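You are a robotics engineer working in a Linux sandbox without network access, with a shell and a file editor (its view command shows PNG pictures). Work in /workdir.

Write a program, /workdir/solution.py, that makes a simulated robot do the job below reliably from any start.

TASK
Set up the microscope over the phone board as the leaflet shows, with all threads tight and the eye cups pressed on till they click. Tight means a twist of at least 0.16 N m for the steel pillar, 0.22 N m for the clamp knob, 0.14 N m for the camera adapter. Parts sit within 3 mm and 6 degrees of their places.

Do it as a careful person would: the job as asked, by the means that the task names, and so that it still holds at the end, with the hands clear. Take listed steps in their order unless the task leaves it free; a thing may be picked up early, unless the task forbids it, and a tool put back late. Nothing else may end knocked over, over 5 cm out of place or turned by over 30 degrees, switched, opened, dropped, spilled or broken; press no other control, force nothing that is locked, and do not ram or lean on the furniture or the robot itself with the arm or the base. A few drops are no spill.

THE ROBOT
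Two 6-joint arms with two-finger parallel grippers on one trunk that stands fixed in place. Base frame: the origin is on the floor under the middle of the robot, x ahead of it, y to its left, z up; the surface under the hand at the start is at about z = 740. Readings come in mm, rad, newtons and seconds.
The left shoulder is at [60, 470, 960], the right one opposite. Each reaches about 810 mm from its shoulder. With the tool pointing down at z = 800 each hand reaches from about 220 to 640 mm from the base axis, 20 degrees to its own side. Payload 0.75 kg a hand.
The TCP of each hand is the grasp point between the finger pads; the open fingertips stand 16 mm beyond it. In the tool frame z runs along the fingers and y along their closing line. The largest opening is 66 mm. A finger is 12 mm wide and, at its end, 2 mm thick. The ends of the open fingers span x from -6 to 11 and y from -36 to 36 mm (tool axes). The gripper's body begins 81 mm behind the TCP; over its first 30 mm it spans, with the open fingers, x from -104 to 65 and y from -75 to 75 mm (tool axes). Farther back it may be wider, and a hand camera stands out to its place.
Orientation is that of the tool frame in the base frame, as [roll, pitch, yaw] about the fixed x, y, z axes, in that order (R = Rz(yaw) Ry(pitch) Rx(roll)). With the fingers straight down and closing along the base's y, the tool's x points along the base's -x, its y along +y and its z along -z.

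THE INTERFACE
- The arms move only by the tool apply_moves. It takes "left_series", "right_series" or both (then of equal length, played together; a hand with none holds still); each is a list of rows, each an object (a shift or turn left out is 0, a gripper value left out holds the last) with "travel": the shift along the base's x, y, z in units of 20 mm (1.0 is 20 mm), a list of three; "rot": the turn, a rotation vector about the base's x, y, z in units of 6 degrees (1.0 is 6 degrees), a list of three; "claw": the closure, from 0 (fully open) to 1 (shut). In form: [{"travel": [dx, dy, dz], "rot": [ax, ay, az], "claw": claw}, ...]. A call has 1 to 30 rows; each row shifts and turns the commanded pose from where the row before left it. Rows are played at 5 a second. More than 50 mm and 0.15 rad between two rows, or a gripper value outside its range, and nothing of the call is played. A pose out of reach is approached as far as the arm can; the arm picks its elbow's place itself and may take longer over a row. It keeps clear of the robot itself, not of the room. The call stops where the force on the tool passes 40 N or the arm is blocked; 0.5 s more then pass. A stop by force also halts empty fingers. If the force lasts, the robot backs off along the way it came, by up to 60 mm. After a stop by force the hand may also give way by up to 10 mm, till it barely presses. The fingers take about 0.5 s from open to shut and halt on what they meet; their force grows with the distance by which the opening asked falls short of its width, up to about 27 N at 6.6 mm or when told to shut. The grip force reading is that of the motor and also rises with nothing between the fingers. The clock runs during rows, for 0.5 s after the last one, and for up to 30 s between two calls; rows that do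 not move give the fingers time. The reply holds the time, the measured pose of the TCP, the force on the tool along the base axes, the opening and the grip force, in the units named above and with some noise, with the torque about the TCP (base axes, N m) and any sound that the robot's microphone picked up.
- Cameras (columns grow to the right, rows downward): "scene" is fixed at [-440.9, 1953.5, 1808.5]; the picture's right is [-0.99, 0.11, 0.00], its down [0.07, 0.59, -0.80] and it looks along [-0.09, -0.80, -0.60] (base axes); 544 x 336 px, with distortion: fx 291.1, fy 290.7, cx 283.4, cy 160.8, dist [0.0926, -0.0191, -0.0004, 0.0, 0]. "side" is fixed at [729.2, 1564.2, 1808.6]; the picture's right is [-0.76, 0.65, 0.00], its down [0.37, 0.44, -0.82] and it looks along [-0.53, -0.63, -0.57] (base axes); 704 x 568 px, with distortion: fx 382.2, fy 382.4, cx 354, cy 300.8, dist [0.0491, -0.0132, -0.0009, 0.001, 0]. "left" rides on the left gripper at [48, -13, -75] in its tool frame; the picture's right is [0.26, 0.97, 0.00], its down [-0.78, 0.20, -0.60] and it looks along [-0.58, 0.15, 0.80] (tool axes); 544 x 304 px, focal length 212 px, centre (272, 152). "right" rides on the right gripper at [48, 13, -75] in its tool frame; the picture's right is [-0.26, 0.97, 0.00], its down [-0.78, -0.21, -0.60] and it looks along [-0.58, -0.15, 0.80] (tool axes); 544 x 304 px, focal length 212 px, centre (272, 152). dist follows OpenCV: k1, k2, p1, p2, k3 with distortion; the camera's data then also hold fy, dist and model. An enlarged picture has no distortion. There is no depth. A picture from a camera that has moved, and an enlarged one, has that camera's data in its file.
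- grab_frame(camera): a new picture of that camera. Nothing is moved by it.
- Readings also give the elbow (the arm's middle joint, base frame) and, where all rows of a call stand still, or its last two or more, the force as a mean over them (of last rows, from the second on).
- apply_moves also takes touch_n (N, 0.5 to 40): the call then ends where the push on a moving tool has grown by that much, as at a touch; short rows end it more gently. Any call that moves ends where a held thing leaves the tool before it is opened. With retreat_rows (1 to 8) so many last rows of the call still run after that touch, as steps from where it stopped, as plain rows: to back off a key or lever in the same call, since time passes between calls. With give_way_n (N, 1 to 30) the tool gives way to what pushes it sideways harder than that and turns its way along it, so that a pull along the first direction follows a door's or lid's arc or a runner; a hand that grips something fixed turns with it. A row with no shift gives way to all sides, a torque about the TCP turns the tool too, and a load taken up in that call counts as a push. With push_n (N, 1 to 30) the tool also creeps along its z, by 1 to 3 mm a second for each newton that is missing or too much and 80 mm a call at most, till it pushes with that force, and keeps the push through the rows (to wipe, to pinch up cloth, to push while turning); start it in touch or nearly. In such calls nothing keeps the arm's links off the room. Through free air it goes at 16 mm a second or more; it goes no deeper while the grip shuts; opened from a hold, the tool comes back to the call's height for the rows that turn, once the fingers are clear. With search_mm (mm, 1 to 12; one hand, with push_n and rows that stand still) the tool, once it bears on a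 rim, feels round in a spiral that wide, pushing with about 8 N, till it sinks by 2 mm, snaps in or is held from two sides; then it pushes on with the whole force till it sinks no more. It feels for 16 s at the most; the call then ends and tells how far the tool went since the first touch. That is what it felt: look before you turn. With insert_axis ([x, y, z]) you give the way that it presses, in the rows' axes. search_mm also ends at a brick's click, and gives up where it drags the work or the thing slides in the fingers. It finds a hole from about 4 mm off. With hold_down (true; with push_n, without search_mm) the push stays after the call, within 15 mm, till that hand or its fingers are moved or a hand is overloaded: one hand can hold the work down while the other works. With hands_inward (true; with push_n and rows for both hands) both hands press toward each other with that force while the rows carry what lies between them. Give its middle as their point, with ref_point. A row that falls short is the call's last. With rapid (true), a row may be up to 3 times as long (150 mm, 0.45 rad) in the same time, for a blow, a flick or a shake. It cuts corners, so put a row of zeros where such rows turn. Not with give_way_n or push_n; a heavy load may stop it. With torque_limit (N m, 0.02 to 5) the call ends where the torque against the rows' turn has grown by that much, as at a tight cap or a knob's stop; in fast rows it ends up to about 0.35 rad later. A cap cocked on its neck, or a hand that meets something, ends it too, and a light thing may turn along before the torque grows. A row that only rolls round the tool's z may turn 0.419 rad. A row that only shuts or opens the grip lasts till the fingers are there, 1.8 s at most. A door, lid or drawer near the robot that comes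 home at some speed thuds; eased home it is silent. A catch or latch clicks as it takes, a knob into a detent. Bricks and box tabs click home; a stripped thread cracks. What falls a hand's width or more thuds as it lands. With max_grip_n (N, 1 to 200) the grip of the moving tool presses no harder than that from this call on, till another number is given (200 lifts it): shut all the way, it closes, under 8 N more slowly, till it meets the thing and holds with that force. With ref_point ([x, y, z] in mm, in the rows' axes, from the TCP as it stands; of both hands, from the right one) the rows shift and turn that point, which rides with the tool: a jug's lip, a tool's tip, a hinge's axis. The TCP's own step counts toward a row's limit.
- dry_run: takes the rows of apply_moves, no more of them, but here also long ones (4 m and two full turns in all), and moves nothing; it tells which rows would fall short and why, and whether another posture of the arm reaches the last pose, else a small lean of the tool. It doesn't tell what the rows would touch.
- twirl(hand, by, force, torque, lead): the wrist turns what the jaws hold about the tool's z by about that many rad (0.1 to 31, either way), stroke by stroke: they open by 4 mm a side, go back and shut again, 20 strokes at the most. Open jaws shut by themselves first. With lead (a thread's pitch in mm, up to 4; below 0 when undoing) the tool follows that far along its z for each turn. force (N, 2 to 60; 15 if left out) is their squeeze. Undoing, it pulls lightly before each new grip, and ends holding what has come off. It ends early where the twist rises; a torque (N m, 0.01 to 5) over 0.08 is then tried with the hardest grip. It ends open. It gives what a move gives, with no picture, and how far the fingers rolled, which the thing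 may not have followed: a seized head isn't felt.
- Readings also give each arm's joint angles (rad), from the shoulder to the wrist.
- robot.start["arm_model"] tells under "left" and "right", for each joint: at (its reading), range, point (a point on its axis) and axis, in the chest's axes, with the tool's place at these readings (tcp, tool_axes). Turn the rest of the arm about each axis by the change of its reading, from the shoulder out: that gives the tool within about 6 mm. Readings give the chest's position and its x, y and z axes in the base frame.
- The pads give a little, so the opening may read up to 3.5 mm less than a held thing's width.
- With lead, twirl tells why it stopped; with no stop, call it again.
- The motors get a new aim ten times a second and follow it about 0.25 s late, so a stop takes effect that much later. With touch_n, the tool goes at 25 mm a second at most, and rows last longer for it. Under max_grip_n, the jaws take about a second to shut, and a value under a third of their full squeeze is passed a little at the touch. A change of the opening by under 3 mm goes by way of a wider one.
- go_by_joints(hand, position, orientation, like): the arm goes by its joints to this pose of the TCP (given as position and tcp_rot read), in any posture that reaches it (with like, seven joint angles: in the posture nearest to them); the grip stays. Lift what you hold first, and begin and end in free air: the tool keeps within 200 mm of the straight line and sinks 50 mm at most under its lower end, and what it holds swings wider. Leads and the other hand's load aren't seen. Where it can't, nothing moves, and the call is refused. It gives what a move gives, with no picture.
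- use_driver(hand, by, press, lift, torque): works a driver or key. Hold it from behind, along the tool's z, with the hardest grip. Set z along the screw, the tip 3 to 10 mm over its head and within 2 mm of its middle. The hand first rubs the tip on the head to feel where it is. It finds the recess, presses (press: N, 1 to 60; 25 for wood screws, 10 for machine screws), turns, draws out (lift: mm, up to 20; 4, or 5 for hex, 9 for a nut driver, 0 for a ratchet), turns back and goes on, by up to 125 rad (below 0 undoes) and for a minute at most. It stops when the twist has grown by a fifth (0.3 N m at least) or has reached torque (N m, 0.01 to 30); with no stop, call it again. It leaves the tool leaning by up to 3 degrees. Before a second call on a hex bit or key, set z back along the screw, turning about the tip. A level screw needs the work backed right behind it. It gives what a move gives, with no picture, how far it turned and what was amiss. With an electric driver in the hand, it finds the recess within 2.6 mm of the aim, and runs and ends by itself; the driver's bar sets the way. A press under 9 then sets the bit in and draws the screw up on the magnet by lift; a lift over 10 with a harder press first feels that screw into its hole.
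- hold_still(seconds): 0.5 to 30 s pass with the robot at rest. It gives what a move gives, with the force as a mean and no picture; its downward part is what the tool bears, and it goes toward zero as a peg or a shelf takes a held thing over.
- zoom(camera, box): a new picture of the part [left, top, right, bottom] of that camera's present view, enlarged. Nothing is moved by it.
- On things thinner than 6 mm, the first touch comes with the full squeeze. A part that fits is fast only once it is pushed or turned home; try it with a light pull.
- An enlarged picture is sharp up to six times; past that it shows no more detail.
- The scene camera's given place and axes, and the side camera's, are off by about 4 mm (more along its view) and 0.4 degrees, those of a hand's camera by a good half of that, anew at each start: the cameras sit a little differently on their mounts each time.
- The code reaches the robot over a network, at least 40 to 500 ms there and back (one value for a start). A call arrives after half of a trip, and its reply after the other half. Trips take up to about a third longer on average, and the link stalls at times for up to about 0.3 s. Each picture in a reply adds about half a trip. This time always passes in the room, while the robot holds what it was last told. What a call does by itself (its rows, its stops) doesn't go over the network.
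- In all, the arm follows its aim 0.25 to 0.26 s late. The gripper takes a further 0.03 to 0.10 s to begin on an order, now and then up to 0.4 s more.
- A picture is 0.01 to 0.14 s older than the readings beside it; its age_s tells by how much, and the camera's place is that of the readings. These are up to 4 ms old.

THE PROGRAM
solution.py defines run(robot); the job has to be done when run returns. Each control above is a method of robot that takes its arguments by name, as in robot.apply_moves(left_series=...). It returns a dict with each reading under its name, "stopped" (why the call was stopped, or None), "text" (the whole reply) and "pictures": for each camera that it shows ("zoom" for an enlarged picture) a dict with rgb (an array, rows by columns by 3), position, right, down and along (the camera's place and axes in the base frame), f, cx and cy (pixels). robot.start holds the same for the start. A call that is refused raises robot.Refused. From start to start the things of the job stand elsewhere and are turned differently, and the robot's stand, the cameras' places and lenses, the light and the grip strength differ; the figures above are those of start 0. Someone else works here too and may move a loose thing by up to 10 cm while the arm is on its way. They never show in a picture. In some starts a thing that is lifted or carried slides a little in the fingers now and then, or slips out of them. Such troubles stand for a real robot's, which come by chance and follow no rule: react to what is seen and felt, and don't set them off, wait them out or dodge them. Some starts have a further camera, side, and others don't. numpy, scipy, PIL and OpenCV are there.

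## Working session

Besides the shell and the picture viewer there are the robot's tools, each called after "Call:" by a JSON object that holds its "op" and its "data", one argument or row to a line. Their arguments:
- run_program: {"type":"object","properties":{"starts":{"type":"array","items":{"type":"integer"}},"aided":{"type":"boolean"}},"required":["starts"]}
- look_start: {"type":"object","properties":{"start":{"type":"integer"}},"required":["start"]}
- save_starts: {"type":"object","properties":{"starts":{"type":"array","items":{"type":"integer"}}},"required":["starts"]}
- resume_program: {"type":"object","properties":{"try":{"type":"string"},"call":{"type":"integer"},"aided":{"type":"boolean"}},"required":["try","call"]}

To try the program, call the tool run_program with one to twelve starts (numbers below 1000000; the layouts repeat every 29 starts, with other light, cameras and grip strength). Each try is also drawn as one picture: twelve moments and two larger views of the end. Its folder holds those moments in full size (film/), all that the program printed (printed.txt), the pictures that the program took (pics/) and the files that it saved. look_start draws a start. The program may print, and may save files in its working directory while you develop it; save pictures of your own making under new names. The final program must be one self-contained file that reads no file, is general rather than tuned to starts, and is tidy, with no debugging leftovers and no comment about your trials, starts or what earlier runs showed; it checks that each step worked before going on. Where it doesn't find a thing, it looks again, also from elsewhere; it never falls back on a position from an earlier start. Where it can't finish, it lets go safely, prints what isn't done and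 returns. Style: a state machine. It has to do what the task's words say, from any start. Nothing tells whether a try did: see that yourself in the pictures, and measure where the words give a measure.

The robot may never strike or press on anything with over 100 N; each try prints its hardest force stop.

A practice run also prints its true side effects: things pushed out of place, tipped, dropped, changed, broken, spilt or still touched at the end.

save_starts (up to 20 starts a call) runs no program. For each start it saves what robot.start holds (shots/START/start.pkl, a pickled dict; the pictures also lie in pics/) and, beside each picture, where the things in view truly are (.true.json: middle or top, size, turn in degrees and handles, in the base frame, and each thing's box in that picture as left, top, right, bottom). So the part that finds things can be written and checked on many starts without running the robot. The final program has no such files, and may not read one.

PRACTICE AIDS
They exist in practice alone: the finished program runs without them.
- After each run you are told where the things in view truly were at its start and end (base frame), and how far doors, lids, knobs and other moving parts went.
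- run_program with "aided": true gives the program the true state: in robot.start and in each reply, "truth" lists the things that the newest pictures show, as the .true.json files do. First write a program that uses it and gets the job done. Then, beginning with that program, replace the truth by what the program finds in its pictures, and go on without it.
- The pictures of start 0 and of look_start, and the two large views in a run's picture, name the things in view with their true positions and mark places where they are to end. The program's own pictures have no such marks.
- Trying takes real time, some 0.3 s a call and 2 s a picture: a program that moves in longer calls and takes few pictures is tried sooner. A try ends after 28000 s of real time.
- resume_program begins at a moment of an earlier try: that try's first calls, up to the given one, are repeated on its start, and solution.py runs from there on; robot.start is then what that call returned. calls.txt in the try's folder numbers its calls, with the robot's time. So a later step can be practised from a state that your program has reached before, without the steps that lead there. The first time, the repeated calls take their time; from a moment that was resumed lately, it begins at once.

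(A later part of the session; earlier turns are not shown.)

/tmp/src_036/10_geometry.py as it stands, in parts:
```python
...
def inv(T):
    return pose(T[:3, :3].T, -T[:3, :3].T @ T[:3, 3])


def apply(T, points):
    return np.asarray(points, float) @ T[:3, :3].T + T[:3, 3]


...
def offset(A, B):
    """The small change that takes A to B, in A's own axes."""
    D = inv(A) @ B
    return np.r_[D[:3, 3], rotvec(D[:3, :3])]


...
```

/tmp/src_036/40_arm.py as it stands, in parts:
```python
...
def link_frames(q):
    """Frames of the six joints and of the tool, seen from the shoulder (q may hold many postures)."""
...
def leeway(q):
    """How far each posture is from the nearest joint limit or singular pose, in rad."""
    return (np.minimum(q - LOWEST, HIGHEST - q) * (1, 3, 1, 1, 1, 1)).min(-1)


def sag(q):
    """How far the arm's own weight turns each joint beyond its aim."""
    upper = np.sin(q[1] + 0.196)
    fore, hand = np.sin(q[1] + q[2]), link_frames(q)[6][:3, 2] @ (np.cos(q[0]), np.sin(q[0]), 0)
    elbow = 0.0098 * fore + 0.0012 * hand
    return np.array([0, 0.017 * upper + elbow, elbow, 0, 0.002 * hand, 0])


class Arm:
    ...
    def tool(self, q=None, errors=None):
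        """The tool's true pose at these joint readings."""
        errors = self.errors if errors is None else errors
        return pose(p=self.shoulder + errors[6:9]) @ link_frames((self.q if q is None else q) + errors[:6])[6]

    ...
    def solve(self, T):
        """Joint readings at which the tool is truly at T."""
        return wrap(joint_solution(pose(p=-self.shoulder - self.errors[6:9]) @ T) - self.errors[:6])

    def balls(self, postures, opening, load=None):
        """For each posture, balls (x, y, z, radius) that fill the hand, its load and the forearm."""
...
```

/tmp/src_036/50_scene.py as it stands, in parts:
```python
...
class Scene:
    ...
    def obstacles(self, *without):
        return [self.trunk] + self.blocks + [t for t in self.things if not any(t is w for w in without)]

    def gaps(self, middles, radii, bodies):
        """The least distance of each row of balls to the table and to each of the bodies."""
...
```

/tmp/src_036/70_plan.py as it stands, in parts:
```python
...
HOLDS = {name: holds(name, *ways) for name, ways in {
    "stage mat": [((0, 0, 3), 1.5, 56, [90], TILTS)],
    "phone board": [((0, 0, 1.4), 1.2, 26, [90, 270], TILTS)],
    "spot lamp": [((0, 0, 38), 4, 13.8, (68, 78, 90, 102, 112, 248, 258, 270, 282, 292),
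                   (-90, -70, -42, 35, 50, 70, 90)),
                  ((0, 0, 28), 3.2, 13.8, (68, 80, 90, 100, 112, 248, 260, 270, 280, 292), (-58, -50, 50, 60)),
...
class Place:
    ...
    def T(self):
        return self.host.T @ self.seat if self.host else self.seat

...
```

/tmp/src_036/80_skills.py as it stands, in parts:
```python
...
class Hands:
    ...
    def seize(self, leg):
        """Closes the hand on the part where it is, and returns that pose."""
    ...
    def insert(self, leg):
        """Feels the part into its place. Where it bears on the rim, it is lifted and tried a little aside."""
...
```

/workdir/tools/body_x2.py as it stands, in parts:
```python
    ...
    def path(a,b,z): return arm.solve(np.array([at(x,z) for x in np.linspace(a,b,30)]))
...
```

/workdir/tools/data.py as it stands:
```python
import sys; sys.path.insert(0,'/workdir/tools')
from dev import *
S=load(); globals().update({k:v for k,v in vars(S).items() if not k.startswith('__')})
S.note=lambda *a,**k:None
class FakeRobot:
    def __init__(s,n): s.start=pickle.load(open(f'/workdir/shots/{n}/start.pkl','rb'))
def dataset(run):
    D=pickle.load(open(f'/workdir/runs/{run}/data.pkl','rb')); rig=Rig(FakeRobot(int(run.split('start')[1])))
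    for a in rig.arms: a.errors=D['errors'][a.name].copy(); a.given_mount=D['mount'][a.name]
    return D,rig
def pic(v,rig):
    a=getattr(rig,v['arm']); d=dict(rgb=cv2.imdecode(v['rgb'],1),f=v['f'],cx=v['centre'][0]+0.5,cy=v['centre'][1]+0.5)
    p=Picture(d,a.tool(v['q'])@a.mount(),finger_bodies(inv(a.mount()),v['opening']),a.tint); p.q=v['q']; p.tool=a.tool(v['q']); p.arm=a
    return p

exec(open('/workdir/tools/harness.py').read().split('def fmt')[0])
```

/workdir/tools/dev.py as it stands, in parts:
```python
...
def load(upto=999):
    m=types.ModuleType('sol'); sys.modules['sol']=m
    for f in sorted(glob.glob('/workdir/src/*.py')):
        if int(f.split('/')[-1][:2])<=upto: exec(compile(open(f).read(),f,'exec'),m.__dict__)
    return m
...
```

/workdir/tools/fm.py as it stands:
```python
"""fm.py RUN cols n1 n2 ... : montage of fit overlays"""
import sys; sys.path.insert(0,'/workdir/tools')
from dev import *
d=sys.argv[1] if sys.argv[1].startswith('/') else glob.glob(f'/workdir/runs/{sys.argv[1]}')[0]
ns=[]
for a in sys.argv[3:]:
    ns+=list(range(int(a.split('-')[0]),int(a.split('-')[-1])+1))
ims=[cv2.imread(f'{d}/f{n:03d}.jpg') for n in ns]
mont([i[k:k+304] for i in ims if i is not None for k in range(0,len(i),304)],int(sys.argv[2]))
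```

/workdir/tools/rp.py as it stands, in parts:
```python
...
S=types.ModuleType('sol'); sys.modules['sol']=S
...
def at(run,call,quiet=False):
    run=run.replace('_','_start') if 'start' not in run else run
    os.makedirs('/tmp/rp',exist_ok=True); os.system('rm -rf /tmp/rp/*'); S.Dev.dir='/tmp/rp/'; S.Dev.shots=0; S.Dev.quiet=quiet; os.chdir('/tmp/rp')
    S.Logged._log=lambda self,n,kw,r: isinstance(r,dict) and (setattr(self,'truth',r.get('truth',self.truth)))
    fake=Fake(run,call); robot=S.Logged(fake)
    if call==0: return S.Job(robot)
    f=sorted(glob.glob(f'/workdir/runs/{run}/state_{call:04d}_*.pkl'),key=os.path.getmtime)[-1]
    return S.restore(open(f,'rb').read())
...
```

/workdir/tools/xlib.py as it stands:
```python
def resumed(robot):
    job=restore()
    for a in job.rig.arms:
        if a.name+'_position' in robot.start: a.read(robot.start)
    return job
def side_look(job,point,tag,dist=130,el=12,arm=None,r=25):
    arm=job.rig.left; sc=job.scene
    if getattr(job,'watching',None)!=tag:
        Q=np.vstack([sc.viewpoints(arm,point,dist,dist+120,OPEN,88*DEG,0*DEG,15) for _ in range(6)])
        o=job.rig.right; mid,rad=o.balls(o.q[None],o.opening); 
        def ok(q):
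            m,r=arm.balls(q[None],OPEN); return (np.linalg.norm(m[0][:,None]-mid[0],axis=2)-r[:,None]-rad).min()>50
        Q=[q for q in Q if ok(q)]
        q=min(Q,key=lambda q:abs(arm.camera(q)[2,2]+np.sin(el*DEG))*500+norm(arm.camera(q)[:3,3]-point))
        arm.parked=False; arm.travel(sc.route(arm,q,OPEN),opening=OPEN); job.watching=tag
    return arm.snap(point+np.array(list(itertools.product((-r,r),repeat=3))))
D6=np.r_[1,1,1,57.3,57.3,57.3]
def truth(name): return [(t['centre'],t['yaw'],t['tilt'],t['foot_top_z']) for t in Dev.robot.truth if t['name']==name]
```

```bash
cd /workdir && cat tools/harness.py | head -120; cat tools/n.py; cat tools/calls.py
```

```text
# ---------------------------------------------------------------- development harness
import pickle, time, zlib, base64, io, traceback, hashlib
np.set_printoptions(precision=2, suppress=True, linewidth=200)
class Dev:
    robot = None; count = 0; t0 = time.process_time(); shots = 0; quiet = False; dir = ''; state = ''
def overlay(fit, text=''):
    ims = []
    for pic in fit.pictures[:4]:
        im = (255 * (pic.rgb[..., ::-1] / 255.) ** 0.7).astype(np.uint8)
        for b in fit.bodies:
            x, px, n, w, _ = pic.outline(b, fit.solids)
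            if len(x) == 0: continue
            pl, cl = pic.crossings(px, n, 3); hit = (cl * np.exp(-0.5 * (pl / 1.2) ** 2)).max(1)
            for p, h in zip(px, hit):
                cv2.circle(im, tuple(np.round(p * 16).astype(int).tolist()), 12, (0, 255, 0) if h > 0.35 else (0, 0, 255), -1, cv2.LINE_AA, 4)
        ims.append(im[::-1, ::-1].copy())
    im = np.vstack(ims); cv2.putText(im, text[:70], (3, 14), 0, 0.45, (0, 255, 255), 1)
    return im
def fmt(a):
    if isinstance(a, (float, np.floating)): return '%.2f' % a
    return str(a).replace('\n', ' ')
def note(*args, fit=None):
    text = ' '.join(fmt(a) for a in args)
    tag = ''
    if fit is not None and not Dev.quiet:
        Dev.shots += 1; tag = 'f%03d ' % Dev.shots
        cv2.imwrite(Dev.dir + 'f%03d.jpg' % Dev.shots, overlay(fit, tag + text), [cv2.IMWRITE_JPEG_QUALITY, 88])
    with open(Dev.dir + 'notes.txt', 'a') as f:
        f.write('[%d %.0fs cpu%.0f] %s%s\n' % (Dev.count, Dev.robot.time if Dev.robot else 0, time.process_time() - Dev.t0, tag, text))
class Logged:
    def __init__(self, robot):
        self._r, self.Refused, self.start, self.time, self.truth = robot, robot.Refused, robot.start, 0, []
        Dev.robot = self; self._log('start', {}, robot.start)
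    def _log(self, name, kw, r):
        if isinstance(r, dict):
            self.time = r.get('time_s', self.time); self.truth = r.get('truth', self.truth)
            r = dict(r); r['pictures'] = {k: {**p, 'rgb': hashlib.md5(np.ascontiguousarray(p['rgb'])).hexdigest()} for k, p in r.get('pictures', {}).items()}
        with open(Dev.dir + 'calls.pkl', 'ab') as f: pickle.dump((name, kw, r), f)
    def __getattr__(self, name):
        def call(**kw):
            Dev.count += 1
            try: r = getattr(self._r, name)(**kw)
            except self.Refused as e:
                self._log(name, kw, str(e)); note('REFUSED', name, str(e)[:200]); raise
            self._log(name, kw, r)
            known = ('stops so far', 'time_s', 'position', 'tcp_rot', 'force', 'moment', 'grip_width', 'joint angles', 'elbow', 'chest axes', 'joints allow', 'head pan')
            odd = [l for l in r['text'].split('\n') if not any(k in l.split(':')[0] for k in known)]
            if name not in ('zoom', 'grab_frame') and (odd or r['stopped']): note('REPLY', name, r['stopped'], ' | '.join(odd)[:400])
            return r
        return call
class Packer(pickle.Pickler):
    def persistent_id(self, o):
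        if isinstance(o, Logged): return 'robot'
        if isinstance(o, Shape):
            for k, s in SHAPES.items():
                if s is o: return 'shape:' + k
        if isinstance(o, Picture): return 'none'
        if isinstance(o, type) and globals().get(o.__name__) is o and o.__module__ == Dev.__module__: return 'class:' + o.__name__
class Unpacker(pickle.Unpickler):
    def persistent_load(self, k):
        if k == 'robot': return Dev.robot
        if k == 'none': return None
        return SHAPES[k[6:]] if k.startswith('shape:') else globals()[k[6:]]
def log_move(arm, way, load, push, rows):
    with open(Dev.dir + 'moves.pkl', 'ab') as f: pickle.dump(dict(n=Dev.count, arm=arm.name, goal=arm.goal, aim=arm.aim, q=arm.q, way=way, load=load, push=push, rows=rows, trim=arm.trim, state=Dev.state), f)
def save_survey(pictures):
    pickle.dump([dict(rgb=cv2.imencode('.png',p.rgb)[1],T=p.T,f=p.f,centre=p.centre,tint=p.tint,blockers=[b.T for b in p.blockers]) for p in pictures],open(Dev.dir+'survey%04d.pkl'%Dev.count,'wb'))
def checkpoint(state, tag):
    Dev.state = tag
    with open(Dev.dir + 'state_%04d_%s.pkl' % (Dev.count, tag.replace(' ', '_')), 'wb') as f: Packer(f).dump((Dev.count, state))
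def restore(data=None):
    Dev.count, state = Unpacker(io.BytesIO(data or zlib.decompress(base64.b64decode(STATE)))).load()
    return state
def run(robot):
    try: main(Logged(robot))
    except Exception: note(traceback.format_exc()); print(traceback.format_exc()[-150:])
"""n.py RUN [from [to]] [-k regex to keep] [-x regex to drop]"""
import sys,re,glob
a=sys.argv[1:]; keep=drop=None
if '-k' in a: i=a.index('-k'); keep=a[i+1]; del a[i:i+2]
if '-x' in a: i=a.index('-x'); drop=a[i+1]; del a[i:i+2]
lo=int(a[1]) if len(a)>1 else 0; hi=int(a[2]) if len(a)>2 else 10**9
for l in open('/workdir/runs/%s/notes.txt'%a[0].replace('_','_start')):
    m=re.match(r'\[(\d+) (\d+)s cpu(\d+)\] (.*)',l)
    if not m or not lo<=int(m[1])<=hi: continue
    t=m[4]
    if re.search(r'None head pan, tilt: \S+ \S+$|^f\d+ (learn|fingers|confirm)|^scan',t): continue
    if keep and not re.search(keep,t): continue
    if drop and re.search(drop,t): continue
    t=re.sub(r' +',' ',t).replace('[ ','[').replace(' ]',']')
    print(m[1],t[-420:] if 'Traceback' in t else t[:230])
"""calls.py RUN first last [arm]: readings of the logged calls"""
import sys; sys.path.insert(0,'/workdir/tools')
from data import *
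def calls(run):
    out=[]
    with open(f'/workdir/runs/{run}/calls.pkl','rb') as f:
        while True:
            try: out.append(pickle.load(f))
            except EOFError: return out
if __name__=='__main__':
    C=calls(sys.argv[1]); import re
    first=int(re.match(r'\[(\d+)',open(f'/workdir/runs/{sys.argv[1]}/notes.txt').readline()).group(1))
    arm=sys.argv[4]
    for k,(n,kw,r) in enumerate(C):
        k+=first
        if int(sys.argv[2])<=k<=int(sys.argv[3]):
            if isinstance(r,str): print(k,n,r[:100]); continue
            if arm+'_position' in r:
                print(k,n[:5],len(kw.get(arm+'_series',[])),'%.1f'%r['time_s'],np.array(r[arm+'_position']),(np.array(r[arm+'_joint angles'])[[0,1,3,4,5,6]]*1000).astype(int),np.array(r[arm+'_wrist_force']),np.array(r[arm+'_moment']),r[arm+'_grip_width'],r[arm+'_grip_force'],r['stopped'] or '')
            else: print(k,n,[(p.get('age_s'),np.array(p['position'])) for p in r['pictures'].values()])
```

```bash
cd /workdir && python3 tools/n.py 036_5 -k 'plan|table|hand |close|TROUBLE|lifted' | cut -c1-220 | head -40
```

```text
102 STATE plan None
102 plan stage mat right tilt 12 hold 4 total 5.50 pick 2.50 put 2.77 stop 0 [503.95 -66.31 758.]
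105 f049 table stage mat 0.92 [0.19 0.31 -0.06 -0.35 -0.03 0.14]
111 close 54.40 56 23.30
112 lifted lag [-0.81 -3.14 1.72 -1.51 -4.89 -4.66] [0.3 -0.6 -3.8]
113 f050 hand stage mat 1 0 0.91 [0.01 -0.11 0.51 -0.02 0.2 -0.23] open 54.40
116 f051 hand stage mat 1 0 0.87 [0.02 -0.16 0.08 -0.07 -0.1 -0.03] open 54.40
121 f053 hand stage mat 1 0 0.85 [-0.03 -0.1 -0.01 0.02 -0.06 0.03] open 54.40
124 STATE plan stage mat
124 plan phone board right tilt 42 hold 7 total 10.99 pick 1.83 put 6.35 stop 0 [503.11 -67.1 766.]
127 f056 table phone board 0.94 [-1.56 -1.19 -0.75 -0.2 -0.05 -0.32]
135 close 24.90 26 22.40
136 lifted lag [-0.39 -4.34 -0.46 -2.2 -0.46 9.81] [3.9 7.1 -3.5]
137 f057 hand phone board 1 0 0.89 [0.16 1.23 1.13 -0.05 1.25 -0.61] open 24.90
140 f058 hand phone board 1 0 0.88 [0.09 0.39 -0.2 0.18 0.39 0.06] open 24.90
140 TROUBLE hover the phone board sits badly in the hand
144 TROUBLE recover there is nowhere to put the phone board down
147 TROUBLE recover there is nowhere to put the phone board down
150 TROUBLE recover there is nowhere to put the phone board down
153 TROUBLE recover there is nowhere to put the phone board down
156 TROUBLE recover there is nowhere to put the phone board down
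159 TROUBLE recover there is nowhere to put the phone board down
162 TROUBLE recover there is nowhere to put the phone board down
162 TROUBLE give_up there is nowhere to put the phone board down
```

```bash
cd /workdir && cat tools/rp.py; python3 tools/calls.py 036_start5 125 137 right; cat tools/why.py
```

```text
"""offline replay: from rp import *; job=at('028_start9',392); job.advance() ..."""
import glob,pickle,sys,types,hashlib,re,os
import numpy as np,cv2
from PIL import Image
np.set_printoptions(precision=2,suppress=True,linewidth=170)
S=types.ModuleType('sol'); sys.modules['sol']=S
for f in sorted(glob.glob('/workdir/src/*.py'))+['/workdir/tools/harness.py','/workdir/tools/xlib.py']:
    exec(compile(open(f).read(),f,'exec'),S.__dict__)
def calls(run):
    out=[]
    with open(f'/workdir/runs/{run}/calls.pkl','rb') as f:
        while True:
            try: out.append(pickle.load(f))
            except EOFError: return out
def first(run): return int(re.match(r'\[(\d+)',open(f'/workdir/runs/{run}/notes.txt').readline()).group(1))
def index(run):
    p=f'/workdir/runs/{run}/md5.pkl'
    if not os.path.exists(p):
        pickle.dump({hashlib.md5(np.ascontiguousarray(np.array(Image.open(f).convert('RGB')))).hexdigest():f for f in glob.glob(f'/workdir/runs/{run}/pics/*.png')},open(p,'wb'))
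    return pickle.load(open(p,'rb'))
class End(BaseException): pass
class Fake:
    class Refused(Exception): pass
    def __init__(self,run,at):
        self.C,self.k0,self.ix=calls(run),first(run),index(run); self.k=at-self.k0; self.start=self.reply(0)
    def reply(self,k):
        r=self.C[k][2]
        if isinstance(r,str): raise self.Refused(r)
        r=dict(r); r['pictures']={n:{**p,'rgb':np.array(Image.open(self.ix[p['rgb']]).convert('RGB'))} for n,p in r['pictures'].items() if p['rgb'] in self.ix}
        return r
    def __getattr__(self,name):
        def call(**kw):
            self.k+=1
            if self.k>=len(self.C) or self.C[self.k][0]!=name: raise End(f'call {self.k+self.k0}: {name}')
            return self.reply(self.k)
        return call
def at(run,call,quiet=False):
    run=run.replace('_','_start') if 'start' not in run else run
    os.makedirs('/tmp/rp',exist_ok=True); os.system('rm -rf /tmp/rp/*'); S.Dev.dir='/tmp/rp/'; S.Dev.shots=0; S.Dev.quiet=quiet; os.chdir('/tmp/rp')
    S.Logged._log=lambda self,n,kw,r: isinstance(r,dict) and (setattr(self,'truth',r.get('truth',self.truth)))
    fake=Fake(run,call); robot=S.Logged(fake)
    if call==0: return S.Job(robot)
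    f=sorted(glob.glob(f'/workdir/runs/{run}/state_{call:04d}_*.pkl'),key=os.path.getmtime)[-1]
    return S.restore(open(f,'rb').read())
def notes(x=None):
    for l in open('/tmp/rp/notes.txt'):
        if not (x and re.search(x,l)) and 'head pan' not in l: print(re.sub(r' +',' ',l.rstrip())[:220])
def steps(job,n=1):
    try:
        for _ in range(n): job.advance()
    except End as e: print('END',e)
def mont(files,cols,out='/tmp/m.png'):
    ims=[cv2.imread(f) if isinstance(f,str) else f for f in files]
    H=max(i.shape[0] for i in ims);W=max(i.shape[1] for i in ims); rows=(len(ims)+cols-1)//cols
    M=np.zeros((rows*H,cols*W,3),np.uint8)
    for k,im in enumerate(ims): M[k//cols*H:k//cols*H+im.shape[0],k%cols*W:k%cols*W+im.shape[1]]=im
    cv2.imwrite(out,M)
def show(cols,*ns): mont(['/tmp/rp/f%03d.jpg'%n for n in ns],cols)
125 apply 11 278.4 [372.  105.4 802.3] [  941   949  1096   801   651 -1225] [-3.3 -4.8  1. ] [-0.04 -0.04  0.07] 42.2 0.1 
126 go_by 0 279.4 [372.3 105.9 802.6] [  941   949  1094   803   651 -1225] [-3.3 -4.7  1.3] [-0.03 -0.07  0.11] 42.2 0.0 
127 zoom [(0.096, array([364.7,  19.3, 825.5]))]
128 apply 4 281.6 [368.1 119.8 784.8] [  963  1018  1012   771   644 -1176] [-3.5 -6.1  1.5] [0.   0.03 0.03] 42.2 0.1 
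129 apply 5 283.4 [367.6 135.7 770. ] [  981  1103   894   731   654 -1117] [-3.9 -5.9  1.7] [ 0.03 -0.08  0.  ] 42.2 0.0 
130 apply 1 284.4 [367.2 136.7 770. ] [  981  1105   895   745   651 -1117] [0.2 1.3 0.7] [-0.05  0.    0.01] 42.2 0.1 
131 apply 1 285.5 [367.1 136.7 769.8] [  981  1105   895   745   651 -1117] [-0.1  0.7  0.4] [-0.04  0.03 -0.02] 42.2 0.0 
132 apply 1 286.5 [366.  136.3 768.4] [  981  1108   890   744   660 -1117] [-4.3 -6.6  2. ] [-0.01  0.01 -0.02] 42.2 0.0 
133 apply 1 287.6 [366.9 135.6 766.2] [  981  1110   895   740   651 -1117] [ 3.9  6.4 -3.8] [0.02 0.05 0.06] 42.2 0.1 
134 apply 1 288.6 [367.1 135.6 765.8] [  981  1108   901   745   646 -1124] [ 0.8  2.9 -1. ] [-0.05 -0.05 -0.07] 28.0 0.0 
135 apply 1 290.1 [367.4 135.2 765.7] [  981  1108   899   740   646 -1119] [-0.7 -0.5 -0.1] [-0.07  0.01  0.07] 24.9 22.4 
136 apply 5 291.9 [366.  135.2 787.9] [  981  1063   911   717   675 -1093] [ 3.9  7.1 -3.5] [ 0.04 -0.06  0.  ] 24.9 23.5 
137 zoom [(0.084, array([358.2,  48.7, 811.6]))]
from rp import *
def why(job,t,place,H=None,top=8):
    sc,P=job.scene,job.planner; H=H or S.HOLDS[t.name]; out=[]
    for arm in P.arms:
      for hi,h in enumerate(H):
        for sym in S.symmetries(t.name):
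            tool=place.T@sym@h.T; tools=np.array([tool@S.shift(0,0,-S.BACK),tool,place.lifted(place.rise+25)@tool]); q=arm.solve(tools); lee=S.leeway(q).min()
            if lee<-0.15: continue
            b=arm.balls(q,h.opening); g={getattr(o,'name','blk%d'%k):sc.gaps(*b,[o])[1:].min(initial=50) for k,o in enumerate(sc.obstacles(t))}; g['table']=sc.gaps(*b,[])[0].min()
            w=min(g,key=g.get); z=tool[:3,2]
            out.append((min(g[w],lee*100-6),'%s hold %d tilt %d from az %d lee %.2f(q%d) %s %.1f jump %.2f'%(arm.name,hi,h.tilt,np.arctan2(-z[1],-z[0])/S.DEG,lee,np.minimum(q-S.LOWEST,S.HIGHEST-q).min(0).argmin(),w,g[w],abs(np.diff(q,axis=0)).max())))
    for _,x in sorted(out,reverse=True)[:top]: print('   ',x)
if __name__=='__main__':
    job=at('036_0',355); sc=job.scene
    t=[t for t in sc.named('spot lamp') if not t.host][0]; print(t.T,t.middle); print([(x.name,x.middle.astype(int)) for x in sc.things if np.linalg.norm(x.middle-t.middle)<260 or x.name=='leaflet'],[(b.shape.low.astype(int),b.shape.high.astype(int)) for b in sc.blocks])
    why(job,t,S.Place(t.T))
    job=at('036_3',int(sorted(glob.glob('/workdir/runs/036_start3/state_*plan*'))[-1].split('_')[-2])); sc=job.scene
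    t=sc.named('steel pillar')[0]; print(t.middle,sc.base.middle,sc.named('leaflet')[0].T[:3,3]); why(job,t,S.Place(t.T),top=10); print(job.planner.costs(t,S.Place(t.T)).min(2)); print(job.planner.ends(t,job.place_of(job.steps[4])).min(2))
```

```bash
cd /workdir && cat > /tmp/a.py <<'E'
import sys; sys.path.insert(0,'/workdir/tools')
from rp import *
def moves(run):
    out=[]
    with open(f'/workdir/runs/{run}/moves.pkl','rb') as f:
        while True:
            try: out.append(pickle.load(f))
            except EOFError: return out
for run,a,b in (('036_start5',128,136),):
    M=moves(run)
    for m in M:
        if a<=m['n']<=b:
            g,q,aim=[S.link_frames(m[k])[6] for k in ('goal','q','aim')]
            print(m['n'],'lag',(q-g)[:3,3],'dq',(m['q']-m['goal'])*1000,'aim-goal',(m['aim']-m['goal']+S.sag(m['goal']))*1000,'way',m['way'],'trim',m['trim']*1000)
E
tools/py /tmp/a.py; cat tools/fric.py
```

```text
128 lag [-0.19 -1.23 -0.57] dq [-0.51 -1.67  2.98 -5.8   2.54 -5.48] aim-goal [ 4.7  12.5  -6.   -2.    1.06  1.7 ] way [ 1.  1. -1. -1. -0.  1.] trim [0. 0. 0. 0. 0. 0.]
129 lag [ 0.63 -0.52  1.25] dq [  0.22  -3.44   0.08 -12.66   1.65   3.21] aim-goal [ 4.7  12.5  -6.   -2.   -1.67  1.7 ] way [ 1.  1. -1. -1.  0.  1.] trim [0. 0. 0. 0. 0. 0.]
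130 lag [0.23 0.48 1.25] dq [ 0.26 -1.74  0.15  0.73 -1.48  4.28] aim-goal [ 0.17 13.36  0.06  5.16  1.24  2.4 ] way [-0.  1. -0.  1. -0. -0.] trim [-0.06  0.86 -0.02  3.16 -0.41 -0.8 ]
131 lag [0.13 0.48 1.05] dq [ 0.78 -2.33  2.12  0.79 -4.04  5.52] aim-goal [ 0.14 13.79  0.09  3.71 -1.52  2.41] way [-0.  1. -0. -0.  0. -0.] trim [-0.12  1.29 -0.06  2.98 -0.04 -1.87]
132 lag [-0.97  0.08 -0.35] dq [ 0.52  1.48 -2.59 -0.64  5.21  3.27] aim-goal [-5.02 14.38 -6.59  3.58  3.47 -4.95] way [-1.  1. -1. -0.  1. -1.] trim [-0.32  1.88 -0.59  2.78  0.97 -3.25]
133 lag [-0.07 -0.62 -2.55] dq [ 0.39  3.81 -0.95 -5.09 -0.82  5.14] aim-goal [  0.08 -10.99   6.06   2.3   -2.84  -0.8 ] way [-0. -1.  1.  0. -1. -0.] trim [-0.45  1.51  0.06  2.94 -0.34 -4.07]
134 lag [ 0.2  0.  -0.4] dq [ 0.39 -1.63  6.31  5.58 -8.59 -6.14] aim-goal [-0.45  1.51  0.06  2.94 -0.34 -4.07] way [0. 0. 0. 0. 0. 0.] trim [-0.45  1.51  0.06  2.94 -0.34 -4.07]
135 lag [ 0.3 -0.4 -0.1] dq [-0.19 -0.1  -0.93 -5.85  1.6   3.54] aim-goal [-0.45  1.51  0.06  2.94 -0.34 -4.07] way [0. 0. 0. 0. 0. 0.] trim [-0.45  1.51  0.06  2.94 -0.34 -4.07]
136 lag [-0.93 -0.46 -2.96] dq [ 0.39  4.34  0.46  2.2   0.46 -9.81] aim-goal [ -0.64 -11.87   5.77   1.34   1.92  -8.49] way [ 0. -1.  1. -1.  1.  0.] trim [-0.45  1.51  0.06  2.94 -0.34 -4.07]
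from rp import *
def moves(run):
    out=[]
    with open(f'{run}/moves.pkl','rb') as f:
        while True:
            try: out.append(pickle.load(f))
            except EOFError: return out
rows=[]; give=lambda q,l: S.Arm.give(None,q,*l)
for run in sorted(glob.glob('/workdir/runs/%s'%sys.argv[1])):
    prev={}; since={}
    for m in moves(run):
        p=prev.get(m['arm']); prev[m['arm']]=m
        if m['way'] is None: since[m['arm']]=0; continue
        since[m['arm']]=since.get(m['arm'],99)+m['rows']
        if m['push'] is not None or p is None or since[m['arm']]>22 or m['state'] not in('take','put','release'): continue
        if m['state']=='put' and since[m['arm']]>14: continue
        rows.append(dict(key=run.split('start')[1]+m['arm'][0],q=m['q'],way=m['way'],lag=m['aim']-m['q'],moved=m['q']-p['q'],rows=m['rows'],sag=S.sag(m['q']),load=give(m['q'],m['load']),err=m['q']-m['goal']))
A=lambda k:np.array([r[k] for r in rows]); Q,W,L,M,SG,LD,key,N,E=map(A,'q way lag moved sag load key rows err'.split()); print(len(rows))
T=(SG+LD)*1000; R=L*1000+T
def rfit(X,y):
    w=np.ones(len(y))
    for _ in range(15):
        c=np.linalg.lstsq(X*w[:,None],y*w,rcond=None)[0]; r=y-X@c; s=1.48*np.median(abs(r)); w=1/np.sqrt(1+(r/2/s)**2)
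    return c,s,r
for j in range(6):
    ok=(W[:,j]!=0)&(np.sign(M[:,j])==W[:,j])&(abs(M[:,j])>0.003)
    w,t,y=W[ok,j],T[ok,j],R[ok,j]; one=np.ones(len(w))
    print('joint',j,ok.sum(),'now: err sd %.2f'%(1480*np.median(abs(E[ok,j]))),'mean along way %.2f'%(1000*np.median(E[ok,j]*w)))
    c,s,r=rfit(np.c_[w,one],y); print('   const',c,'%.2f'%s)
    if j in(1,2,4):
        c,s,r=rfit(np.c_[w,one,w*abs(t),t],y); print('   load ',c,'%.2f'%s)
        c2,s2,_=rfit(np.c_[w,one,w*abs(t),t,w*abs(LD[ok,j])*1000,LD[ok,j]*1000],y); print('   held ',c2,'%.2f'%s2)
    print('   per arm',' '.join('%s:%.1f'%(k,np.median((r*w)[key[ok]==k])) for k in sorted(set(key)) if (key[ok]==k).sum()>15))
    mv=abs(M[ok,j])*1000; e=np.quantile(mv,np.linspace(0,1,6)); print('   by move',' '.join('%.0f:%.1f'%((a+b)/2,np.median((r*w)[(mv>=a)&(mv<=b)])) for a,b in zip(e,e[1:])))
```

```bash
cd /workdir && ls runs/036_start5/state_* | head -20; cat > /tmp/a.py <<'E'
import sys; sys.path.insert(0,'/workdir/tools')
from rp import *
job=at('036_5',140); leg=job.leg; arm=leg.arm; sc=job.scene
print(job.state, S.offset(S.inv(leg.hold.T), arm.held.T)*S.D6)
print('pad in part frame', (S.inv(arm.held.T)@leg.hold.pad)[:3,3], 'nominal', (leg.hold.T@leg.hold.pad)[:3,3])
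place=leg.target
way = arm.solve(np.array([leg.tool(height) for height in (place.rise + 16, place.rise, 0)]))
b=arm.balls(way, leg.hold.width + 2)
print(S.leeway(way), way)
for o in sc.obstacles(leg.thing):
    g=sc.gaps(*b,[o])
    if len(g)>1 and g[1].min()<10: print(getattr(o,'name','blk'),g[1])
print(sc.gaps(*b,[]))
E
tools/py /tmp/a.py
```

```text
runs/036_start5/state_0000_find_base.pkl
runs/036_start5/state_0007_calibrate.pkl
runs/036_start5/state_0060_survey.pkl
runs/036_start5/state_0102_clear.pkl
runs/036_start5/state_0102_plan.pkl
runs/036_start5/state_0102_take.pkl
runs/036_start5/state_0113_hover.pkl
runs/036_start5/state_0116_put.pkl
runs/036_start5/state_0121_release.pkl
runs/036_start5/state_0123_check.pkl
runs/036_start5/state_0124_plan.pkl
runs/036_start5/state_0124_take.pkl
runs/036_start5/state_0137_hover.pkl
runs/036_start5/state_0140_recover.pkl
runs/036_start5/state_0144_recover.pkl
runs/036_start5/state_0147_recover.pkl
runs/036_start5/state_0150_recover.pkl
runs/036_start5/state_0153_recover.pkl
runs/036_start5/state_0156_recover.pkl
runs/036_start5/state_0159_recover.pkl
recover [ 0.24  2.71  4.02  0.41  1.83 -0.33]
pad in part frame [-0.14 -2.73 -2.6 ] nominal [0.  0.  1.4]
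[0.6  0.58 0.58] [[ 0.54  0.83  1.35  0.95  0.74 -1.65]
 [ 0.54  0.87  1.34  0.97  0.72 -1.68]
 [ 0.54  0.87  1.34  0.98  0.72 -1.69]]
base [20.31  4.31  3.11]
stage mat [12.31 -3.69 -4.89]
[[38.31 22.31 21.11]]
```

```bash
cd /workdir && cat > /tmp/a.py <<'E'
import sys; sys.path.insert(0,'/workdir/tools')
from rp import *
job=at('036_5',124); leg=job.leg; arm=leg.arm; sc=job.scene
print(job.state)
H=job.hands
T=H.seize(leg)
print('T',T[:3,3]); print('tool',arm.tool()[:3,3],'goal',arm.tool(arm.goal)[:3,3],'wanted',(T@leg.pick@leg.hold.T)[:3,3])
print(S.offset(S.inv(leg.hold.T), arm.held.T)*S.D6)
print('pad in part frame', (S.inv(arm.held.T)@leg.hold.pad)[:3,3], 'nominal', (leg.hold.T@leg.hold.pad)[:3,3])
job=at('036_5',137); leg=job.leg; arm=leg.arm
print(S.offset(S.inv(leg.hold.T), arm.held.T)*S.D6)
print('pad in part frame', (S.inv(arm.held.T)@leg.hold.pad)[:3,3], 'nominal', (leg.hold.T@leg.hold.pad)[:3,3])
E
tools/py /tmp/a.py; cat src/10_geometry.py | sed -n 1,117p
```

```text
take
T [364.8  140.73 750.76]
tool [365.66 134.8  764.54] goal [365.34 135.21 764.65] wanted [365.23 135.8  767.59]
[-0.    1.1   3.08  0.28  0.19  0.22]
pad in part frame [ 0.01 -1.11 -1.67] nominal [0.  0.  1.4]
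[ 0.16  2.32  4.22  0.23  1.45 -0.39]
pad in part frame [-0.07 -2.33 -2.81] nominal [0.  0.  1.4]
import contextlib
import copy
import functools
import itertools
from collections import Counter

import cv2
import numpy as np
from scipy.linalg import block_diag
from scipy.spatial import ConvexHull
from scipy.spatial.transform import Rotation

# --------------------------------------------------------------------------
# Poses (4 x 4, mm) and small pose changes (shift, rotation vector)
# --------------------------------------------------------------------------

DEG = np.pi / 180
EYE = np.eye(4)
UP = np.array([0.0, 0.0, 1.0])
TABLE = 740.0


def unit(v):
    v = np.asarray(v, float)
    return v / np.maximum(np.linalg.norm(v, axis=-1, keepdims=True), 1e-12)


def norm(v):
    return float(np.linalg.norm(v))


def wrap(angle):
    return (angle + np.pi) % (2 * np.pi) - np.pi


def rotation(vector):
    return cv2.Rodrigues(np.asarray(vector, float))[0]


def rotvec(R):
    return Rotation.from_matrix(R).as_rotvec()


def pose(R=None, p=(0, 0, 0)):
    T = np.eye(4)
    if R is not None:
        T[:3, :3] = R
    T[:3, 3] = p
    return T


def shift(x, y, z):
    return pose(p=(x, y, z))


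def turn_x(a):
    c, s = np.cos(a), np.sin(a)
    return np.array([[1, 0, 0, 0], [0, c, -s, 0], [0, s, c, 0], [0, 0, 0, 1.0]])


def turn_y(a):
    c, s = np.cos(a), np.sin(a)
    return np.array([[c, 0, s, 0], [0, 1, 0, 0], [-s, 0, c, 0], [0, 0, 0, 1.0]])


def turn_z(a):
    c, s = np.cos(a), np.sin(a)
    return np.array([[c, -s, 0, 0], [s, c, 0, 0], [0, 0, 1, 0], [0, 0, 0, 1.0]])


def inv(T):
    return pose(T[:3, :3].T, -T[:3, :3].T @ T[:3, 3])


def apply(T, points):
    return np.asarray(points, float) @ T[:3, :3].T + T[:3, 3]


def nudge(delta):
    return pose(rotation(delta[3:]), delta[:3])


def nudges(deltas):
    T = np.tile(EYE, (len(deltas), 1, 1))
    T[:, :3, :3], T[:, :3, 3] = Rotation.from_rotvec(deltas[:, 3:]).as_matrix(), deltas[:, :3]
    return T


def offset(A, B):
    """The small change that takes A to B, in A's own axes."""
    D = inv(A) @ B
    return np.r_[D[:3, 3], rotvec(D[:3, :3])]


def adjoint(T):
    """Carries a small change from T's own axes to its parent's."""
    R, (x, y, z) = T[:3, :3], T[:3, 3]
    cross = np.array([[0, -z, y], [z, 0, -x], [-y, x, 0]])
    return np.block([[R, cross @ R], [np.zeros((3, 3)), R]])


def between(A, B, t):
    return pose(rotation(t * rotvec(B[:3, :3] @ A[:3, :3].T)) @ A[:3, :3],
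                A[:3, 3] + t * (B[:3, 3] - A[:3, 3]))


def angle_between(a, b):
    return float(np.arccos(np.clip(unit(a) @ unit(b), -1, 1)))


def heading(T):
    return float(np.arctan2(T[1, 0], T[0, 0]))


def spread(across, along, tilt, spin):
    """Covariance of a pose: mm across and along its z, degrees of tilt and spin."""
    return np.diag(np.array([across, across, along, tilt * DEG, tilt * DEG, spin * DEG]) ** 2)
```

```bash
cd /workdir && python3 tools/n.py 036_10 -k 'plan|table|hand |close|TROUBLE|lay|try|CHECK' | sed -n '8,50p' | cut -c1-170
```

```text
128 STATE plan brass washer
128 plan stage mat left tilt 0 hold 3 total 17.58 pick 2.74 put 3.51 stop 3 [270. 14. 740.]
134 f046 table stage mat 0.93 [2.61 0.68 -0.75 0.28 -0.26 0.06]
139 close 54.90 56 26.90
141 f047 hand stage mat 1 0 0.92 [-0.07 0.2 0.7 0.32 -0.53 -0.19] open 54.90
145 f048 hand stage mat 1 0 0.92 [0. -0.01 0. -0.07 -0.21 -0.04] open 54.90
150 f049 table stage mat 0.92 [0.45 -0.55 -0.81 -0.05 -0.15 0.04]
150 STATE plan stage mat
150 plan stage mat right tilt 0 hold 3 total 6.67 pick 4.16 put 2.51 stop 0 [447.53 -66.38 758.]
156 f050 table stage mat 0.93 [-1.82 0.71 2.51 0.57 -0.09 0.08]
162 close 54.70 56 26.60
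164 f051 hand stage mat 1 0 0.90 [0.34 0.25 0.95 0.63 -0.14 0.14] open 54.70
168 f052 hand stage mat 1 0 0.91 [-0.22 -0.1 0.28 -0.37 -0.11 -0.1] open 54.70
168 f053 stand base 0.91 0.91 of 101 arm [-1.1 -0.39 0.4 0.13 0.19 0.14] play [-0.04 -0.02 0.03 0.04 0.04 0.] swivel []
171 try 0 [0. 0.] [-0.53 -0.77 6.33]
173 f054 hand stage mat 1 0 0.90 [0.07 -0.04 -0.05 0.04 -0.02 -0.04] open 54.70
173 f055 stand base 0.93 0.93 of 80 arm [-0.45 0.3 0.31 0.11 0.22 0.02] play [-0.01 0.01 0.02 0.03 0.06 0.] swivel []
173  lay [-0.41 -0.22 0.57] [-1. -0.6 4.]
176 f056 stand stage mat 0.90 0.92 of 119 arm [-0.12 -0.3 0.53 0.25 0.19 0.06] play [0.68 0.55 0.51 -0.46 -0.71 -0.1] swivel []
176 CHECK stage mat [0.68 0.55 0.51 -0.46 -0.71 -0.1] [([454.0, -65.0, 763.0], 90.0, 0, [758.0, 767.0])]
176 STATE plan stage mat
176 plan phone board left tilt -25 hold 1 total 12.51 pick 2.55 put 8.06 stop 0 [447.35 -66.45 766.]
181 f057 table phone board 0.96 [-1. 2.77 0.5 -0.08 -0.11 -0.28]
187 close 24.80 26 27.30
189 f058 hand phone board 1 0 0.96 [-0.16 -0.02 0.46 -0.62 0.1 -0.04] open 24.80
192 f059 hand phone board 1 0 0.96 [-0.06 0.04 0. -0.23 0.12 -0.23] open 24.80
192 f060 stand stage mat 0.93 0.93 of 90 arm [0.17 1.51 -0.17 0.18 -0.34 0.11] play [-0.17 -0.14 0.04 0.01 -0.01 0.05] swivel []
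195 try 0 [0. 0.] [0.13 0.65 3.94]
197 f061 hand phone board 1 0 0.89 [-0.05 0.02 0.1 0.18 0.17 -0.24] open 24.80
197 f062 stand stage mat 0.86 0.87 of 72 arm [0.41 0.54 -0.28 0.04 -0.15 0.05] play [-0.19 -0.23 0.04 0. -0. 0.19] swivel []
197  lay [0.27 -0.61 3.18] [-2.3 3.1 4.1]
200 f063 hand phone board 1 0 0.95 [-0.02 -0. -0.25 -0. 0.14 0.08] open 24.70
200 f064 stand stage mat 0.93 0.93 of 86 arm [-0.03 0.38 -0.03 0.07 -0.15 -0.08] play [-0.03 -0.01 0.09 0.01 0. -0.02] swivel []
203 try 1 [-0. 0.] [-0.4 1.05 2.71]
205 f065 hand phone board 1 0 0.89 [0.03 -0.04 -0.02 -0.73 0.09 0.14] open 24.80
205 f066 stand stage mat 0.85 0.86 of 77 arm [0.37 0.22 -0.29 0.04 -0.09 -0.] play [0.01 -0.14 0.03 0. 0. 0.07] swivel []
205  lay [1.03 -1.12 2.94] [-6.5 7.8 4.9]
208 f067 hand phone board 1 0 0.96 [0.01 0.03 0.14 0.52 0.04 -0.09] open 24.70
208 f068 stand stage mat 0.93 0.93 of 86 arm [-0.14 -0.15 -0.16 0.06 -0.17 -0.04] play [-0.05 -0.03 0.08 0.01 -0. -0.03] swivel []
211 try 2 [0. -0.] [-0.19 -0.05 3.02]
213 f069 hand phone board 1 0 0.88 [-0.04 -0.01 -0.29 -0.62 0.12 0.01] open 24.80
213 f070 stand stage mat 0.87 0.88 of 77 arm [0.44 0.18 -0.24 0.03 -0.08 0.01] play [0.03 -0.11 0.02 0.01 -0. -0.] swivel []
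213  lay [1.4 -1.5 3.09] [0. -0.9 4.2]
```

```bash
cd /workdir && ls runs/036_start10/state_* | sed -n 14,30p; cat > /tmp/a.py <<'E'
import sys; sys.path.insert(0,'/workdir/tools')
from rp import *
job=at('036_10',192); leg=job.leg; arm=leg.arm; sc=job.scene
print(job.state, S.offset(S.inv(leg.hold.T), arm.held.T)*S.D6)
print('pad in part frame', (S.inv(arm.held.T)@leg.hold.pad)[:3,3], 'nominal', (leg.hold.T@leg.hold.pad)[:3,3], 'tilt',leg.hold.tilt, 'pad',leg.hold.pad[:3,3])
place=leg.target
way = arm.solve(np.array([leg.tool(height) for height in (3,2,1,0)]))
b=arm.balls(way, leg.hold.width + 0)
for o in sc.obstacles(leg.thing):
    g=sc.gaps(*b,[o])
    if len(g)>1 and g[1].min()<10: print(getattr(o,'name','blk'),g[1])
for hold in S.HOLDS['phone board'][:8]:
    tips=S.apply(hold.T,[(-1.3,13,16),(8.6,13,16),(-1.3,14.3,16),(8.6,14.3,16)])
    print(hold.tilt, tips[:2].ravel())
print(S.apply(S.inv(arm.held.T),[(-1.3,13,16),(8.6,13,16),(-1.3,-13,16),(8.6,-13,16)]))
E
tools/py /tmp/a.py;  python3 tools/fm.py 036_start10 2 59 61 62 65
```

```text
runs/036_start10/state_0147_release.pkl
runs/036_start10/state_0150_plan.pkl
runs/036_start10/state_0150_take.pkl
runs/036_start10/state_0164_hover.pkl
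runs/036_start10/state_0168_put.pkl
runs/036_start10/state_0173_release.pkl
runs/036_start10/state_0175_check.pkl
runs/036_start10/state_0176_plan.pkl
runs/036_start10/state_0176_take.pkl
runs/036_start10/state_0189_hover.pkl
runs/036_start10/state_0192_put.pkl
runs/036_start10/state_0294_recover.pkl
runs/036_start10/state_0298_hover.pkl
runs/036_start10/state_0301_put.pkl
runs/036_start10/state_0405_recover.pkl
runs/036_start10/state_0408_hover.pkl
runs/036_start10/state_0411_put.pkl
put [-0.21 -0.89  1.51 -1.02 -0.03  0.2 ]
pad in part frame [ 0.22  0.9  -0.09] nominal [0.  0.  1.4] tilt -25 pad [ 0.6  0.  14.8]
base [9.04 8.04 7.04 6.04]
stage mat [ 1.04  0.04 -0.96 -1.96]
-40 [-13.     0.68  -0.74 -13.    -6.9    5.62]
-25 [-13.     1.21  -0.49 -13.    -7.76   3.69]
-12 [-13.     1.61  -0.17 -13.    -8.07   1.89]
0 [-13.    4.9   0.2 -13.   -5.    0.2]
12 [-13.     7.98   1.87 -13.    -1.71  -0.19]
22 [-13.     7.77   3.25 -13.    -1.4   -0.46]
32 [-13.     7.34   4.57 -13.    -1.06  -0.68]
42 [-13.     6.67   5.79 -13.    -0.68  -0.83]
[[-12.78   2.19  -1.95]
 [-12.81  -6.86   2.07]
 [ 13.22   2.1   -1.97]
 [ 13.19  -6.95   2.06]]
```

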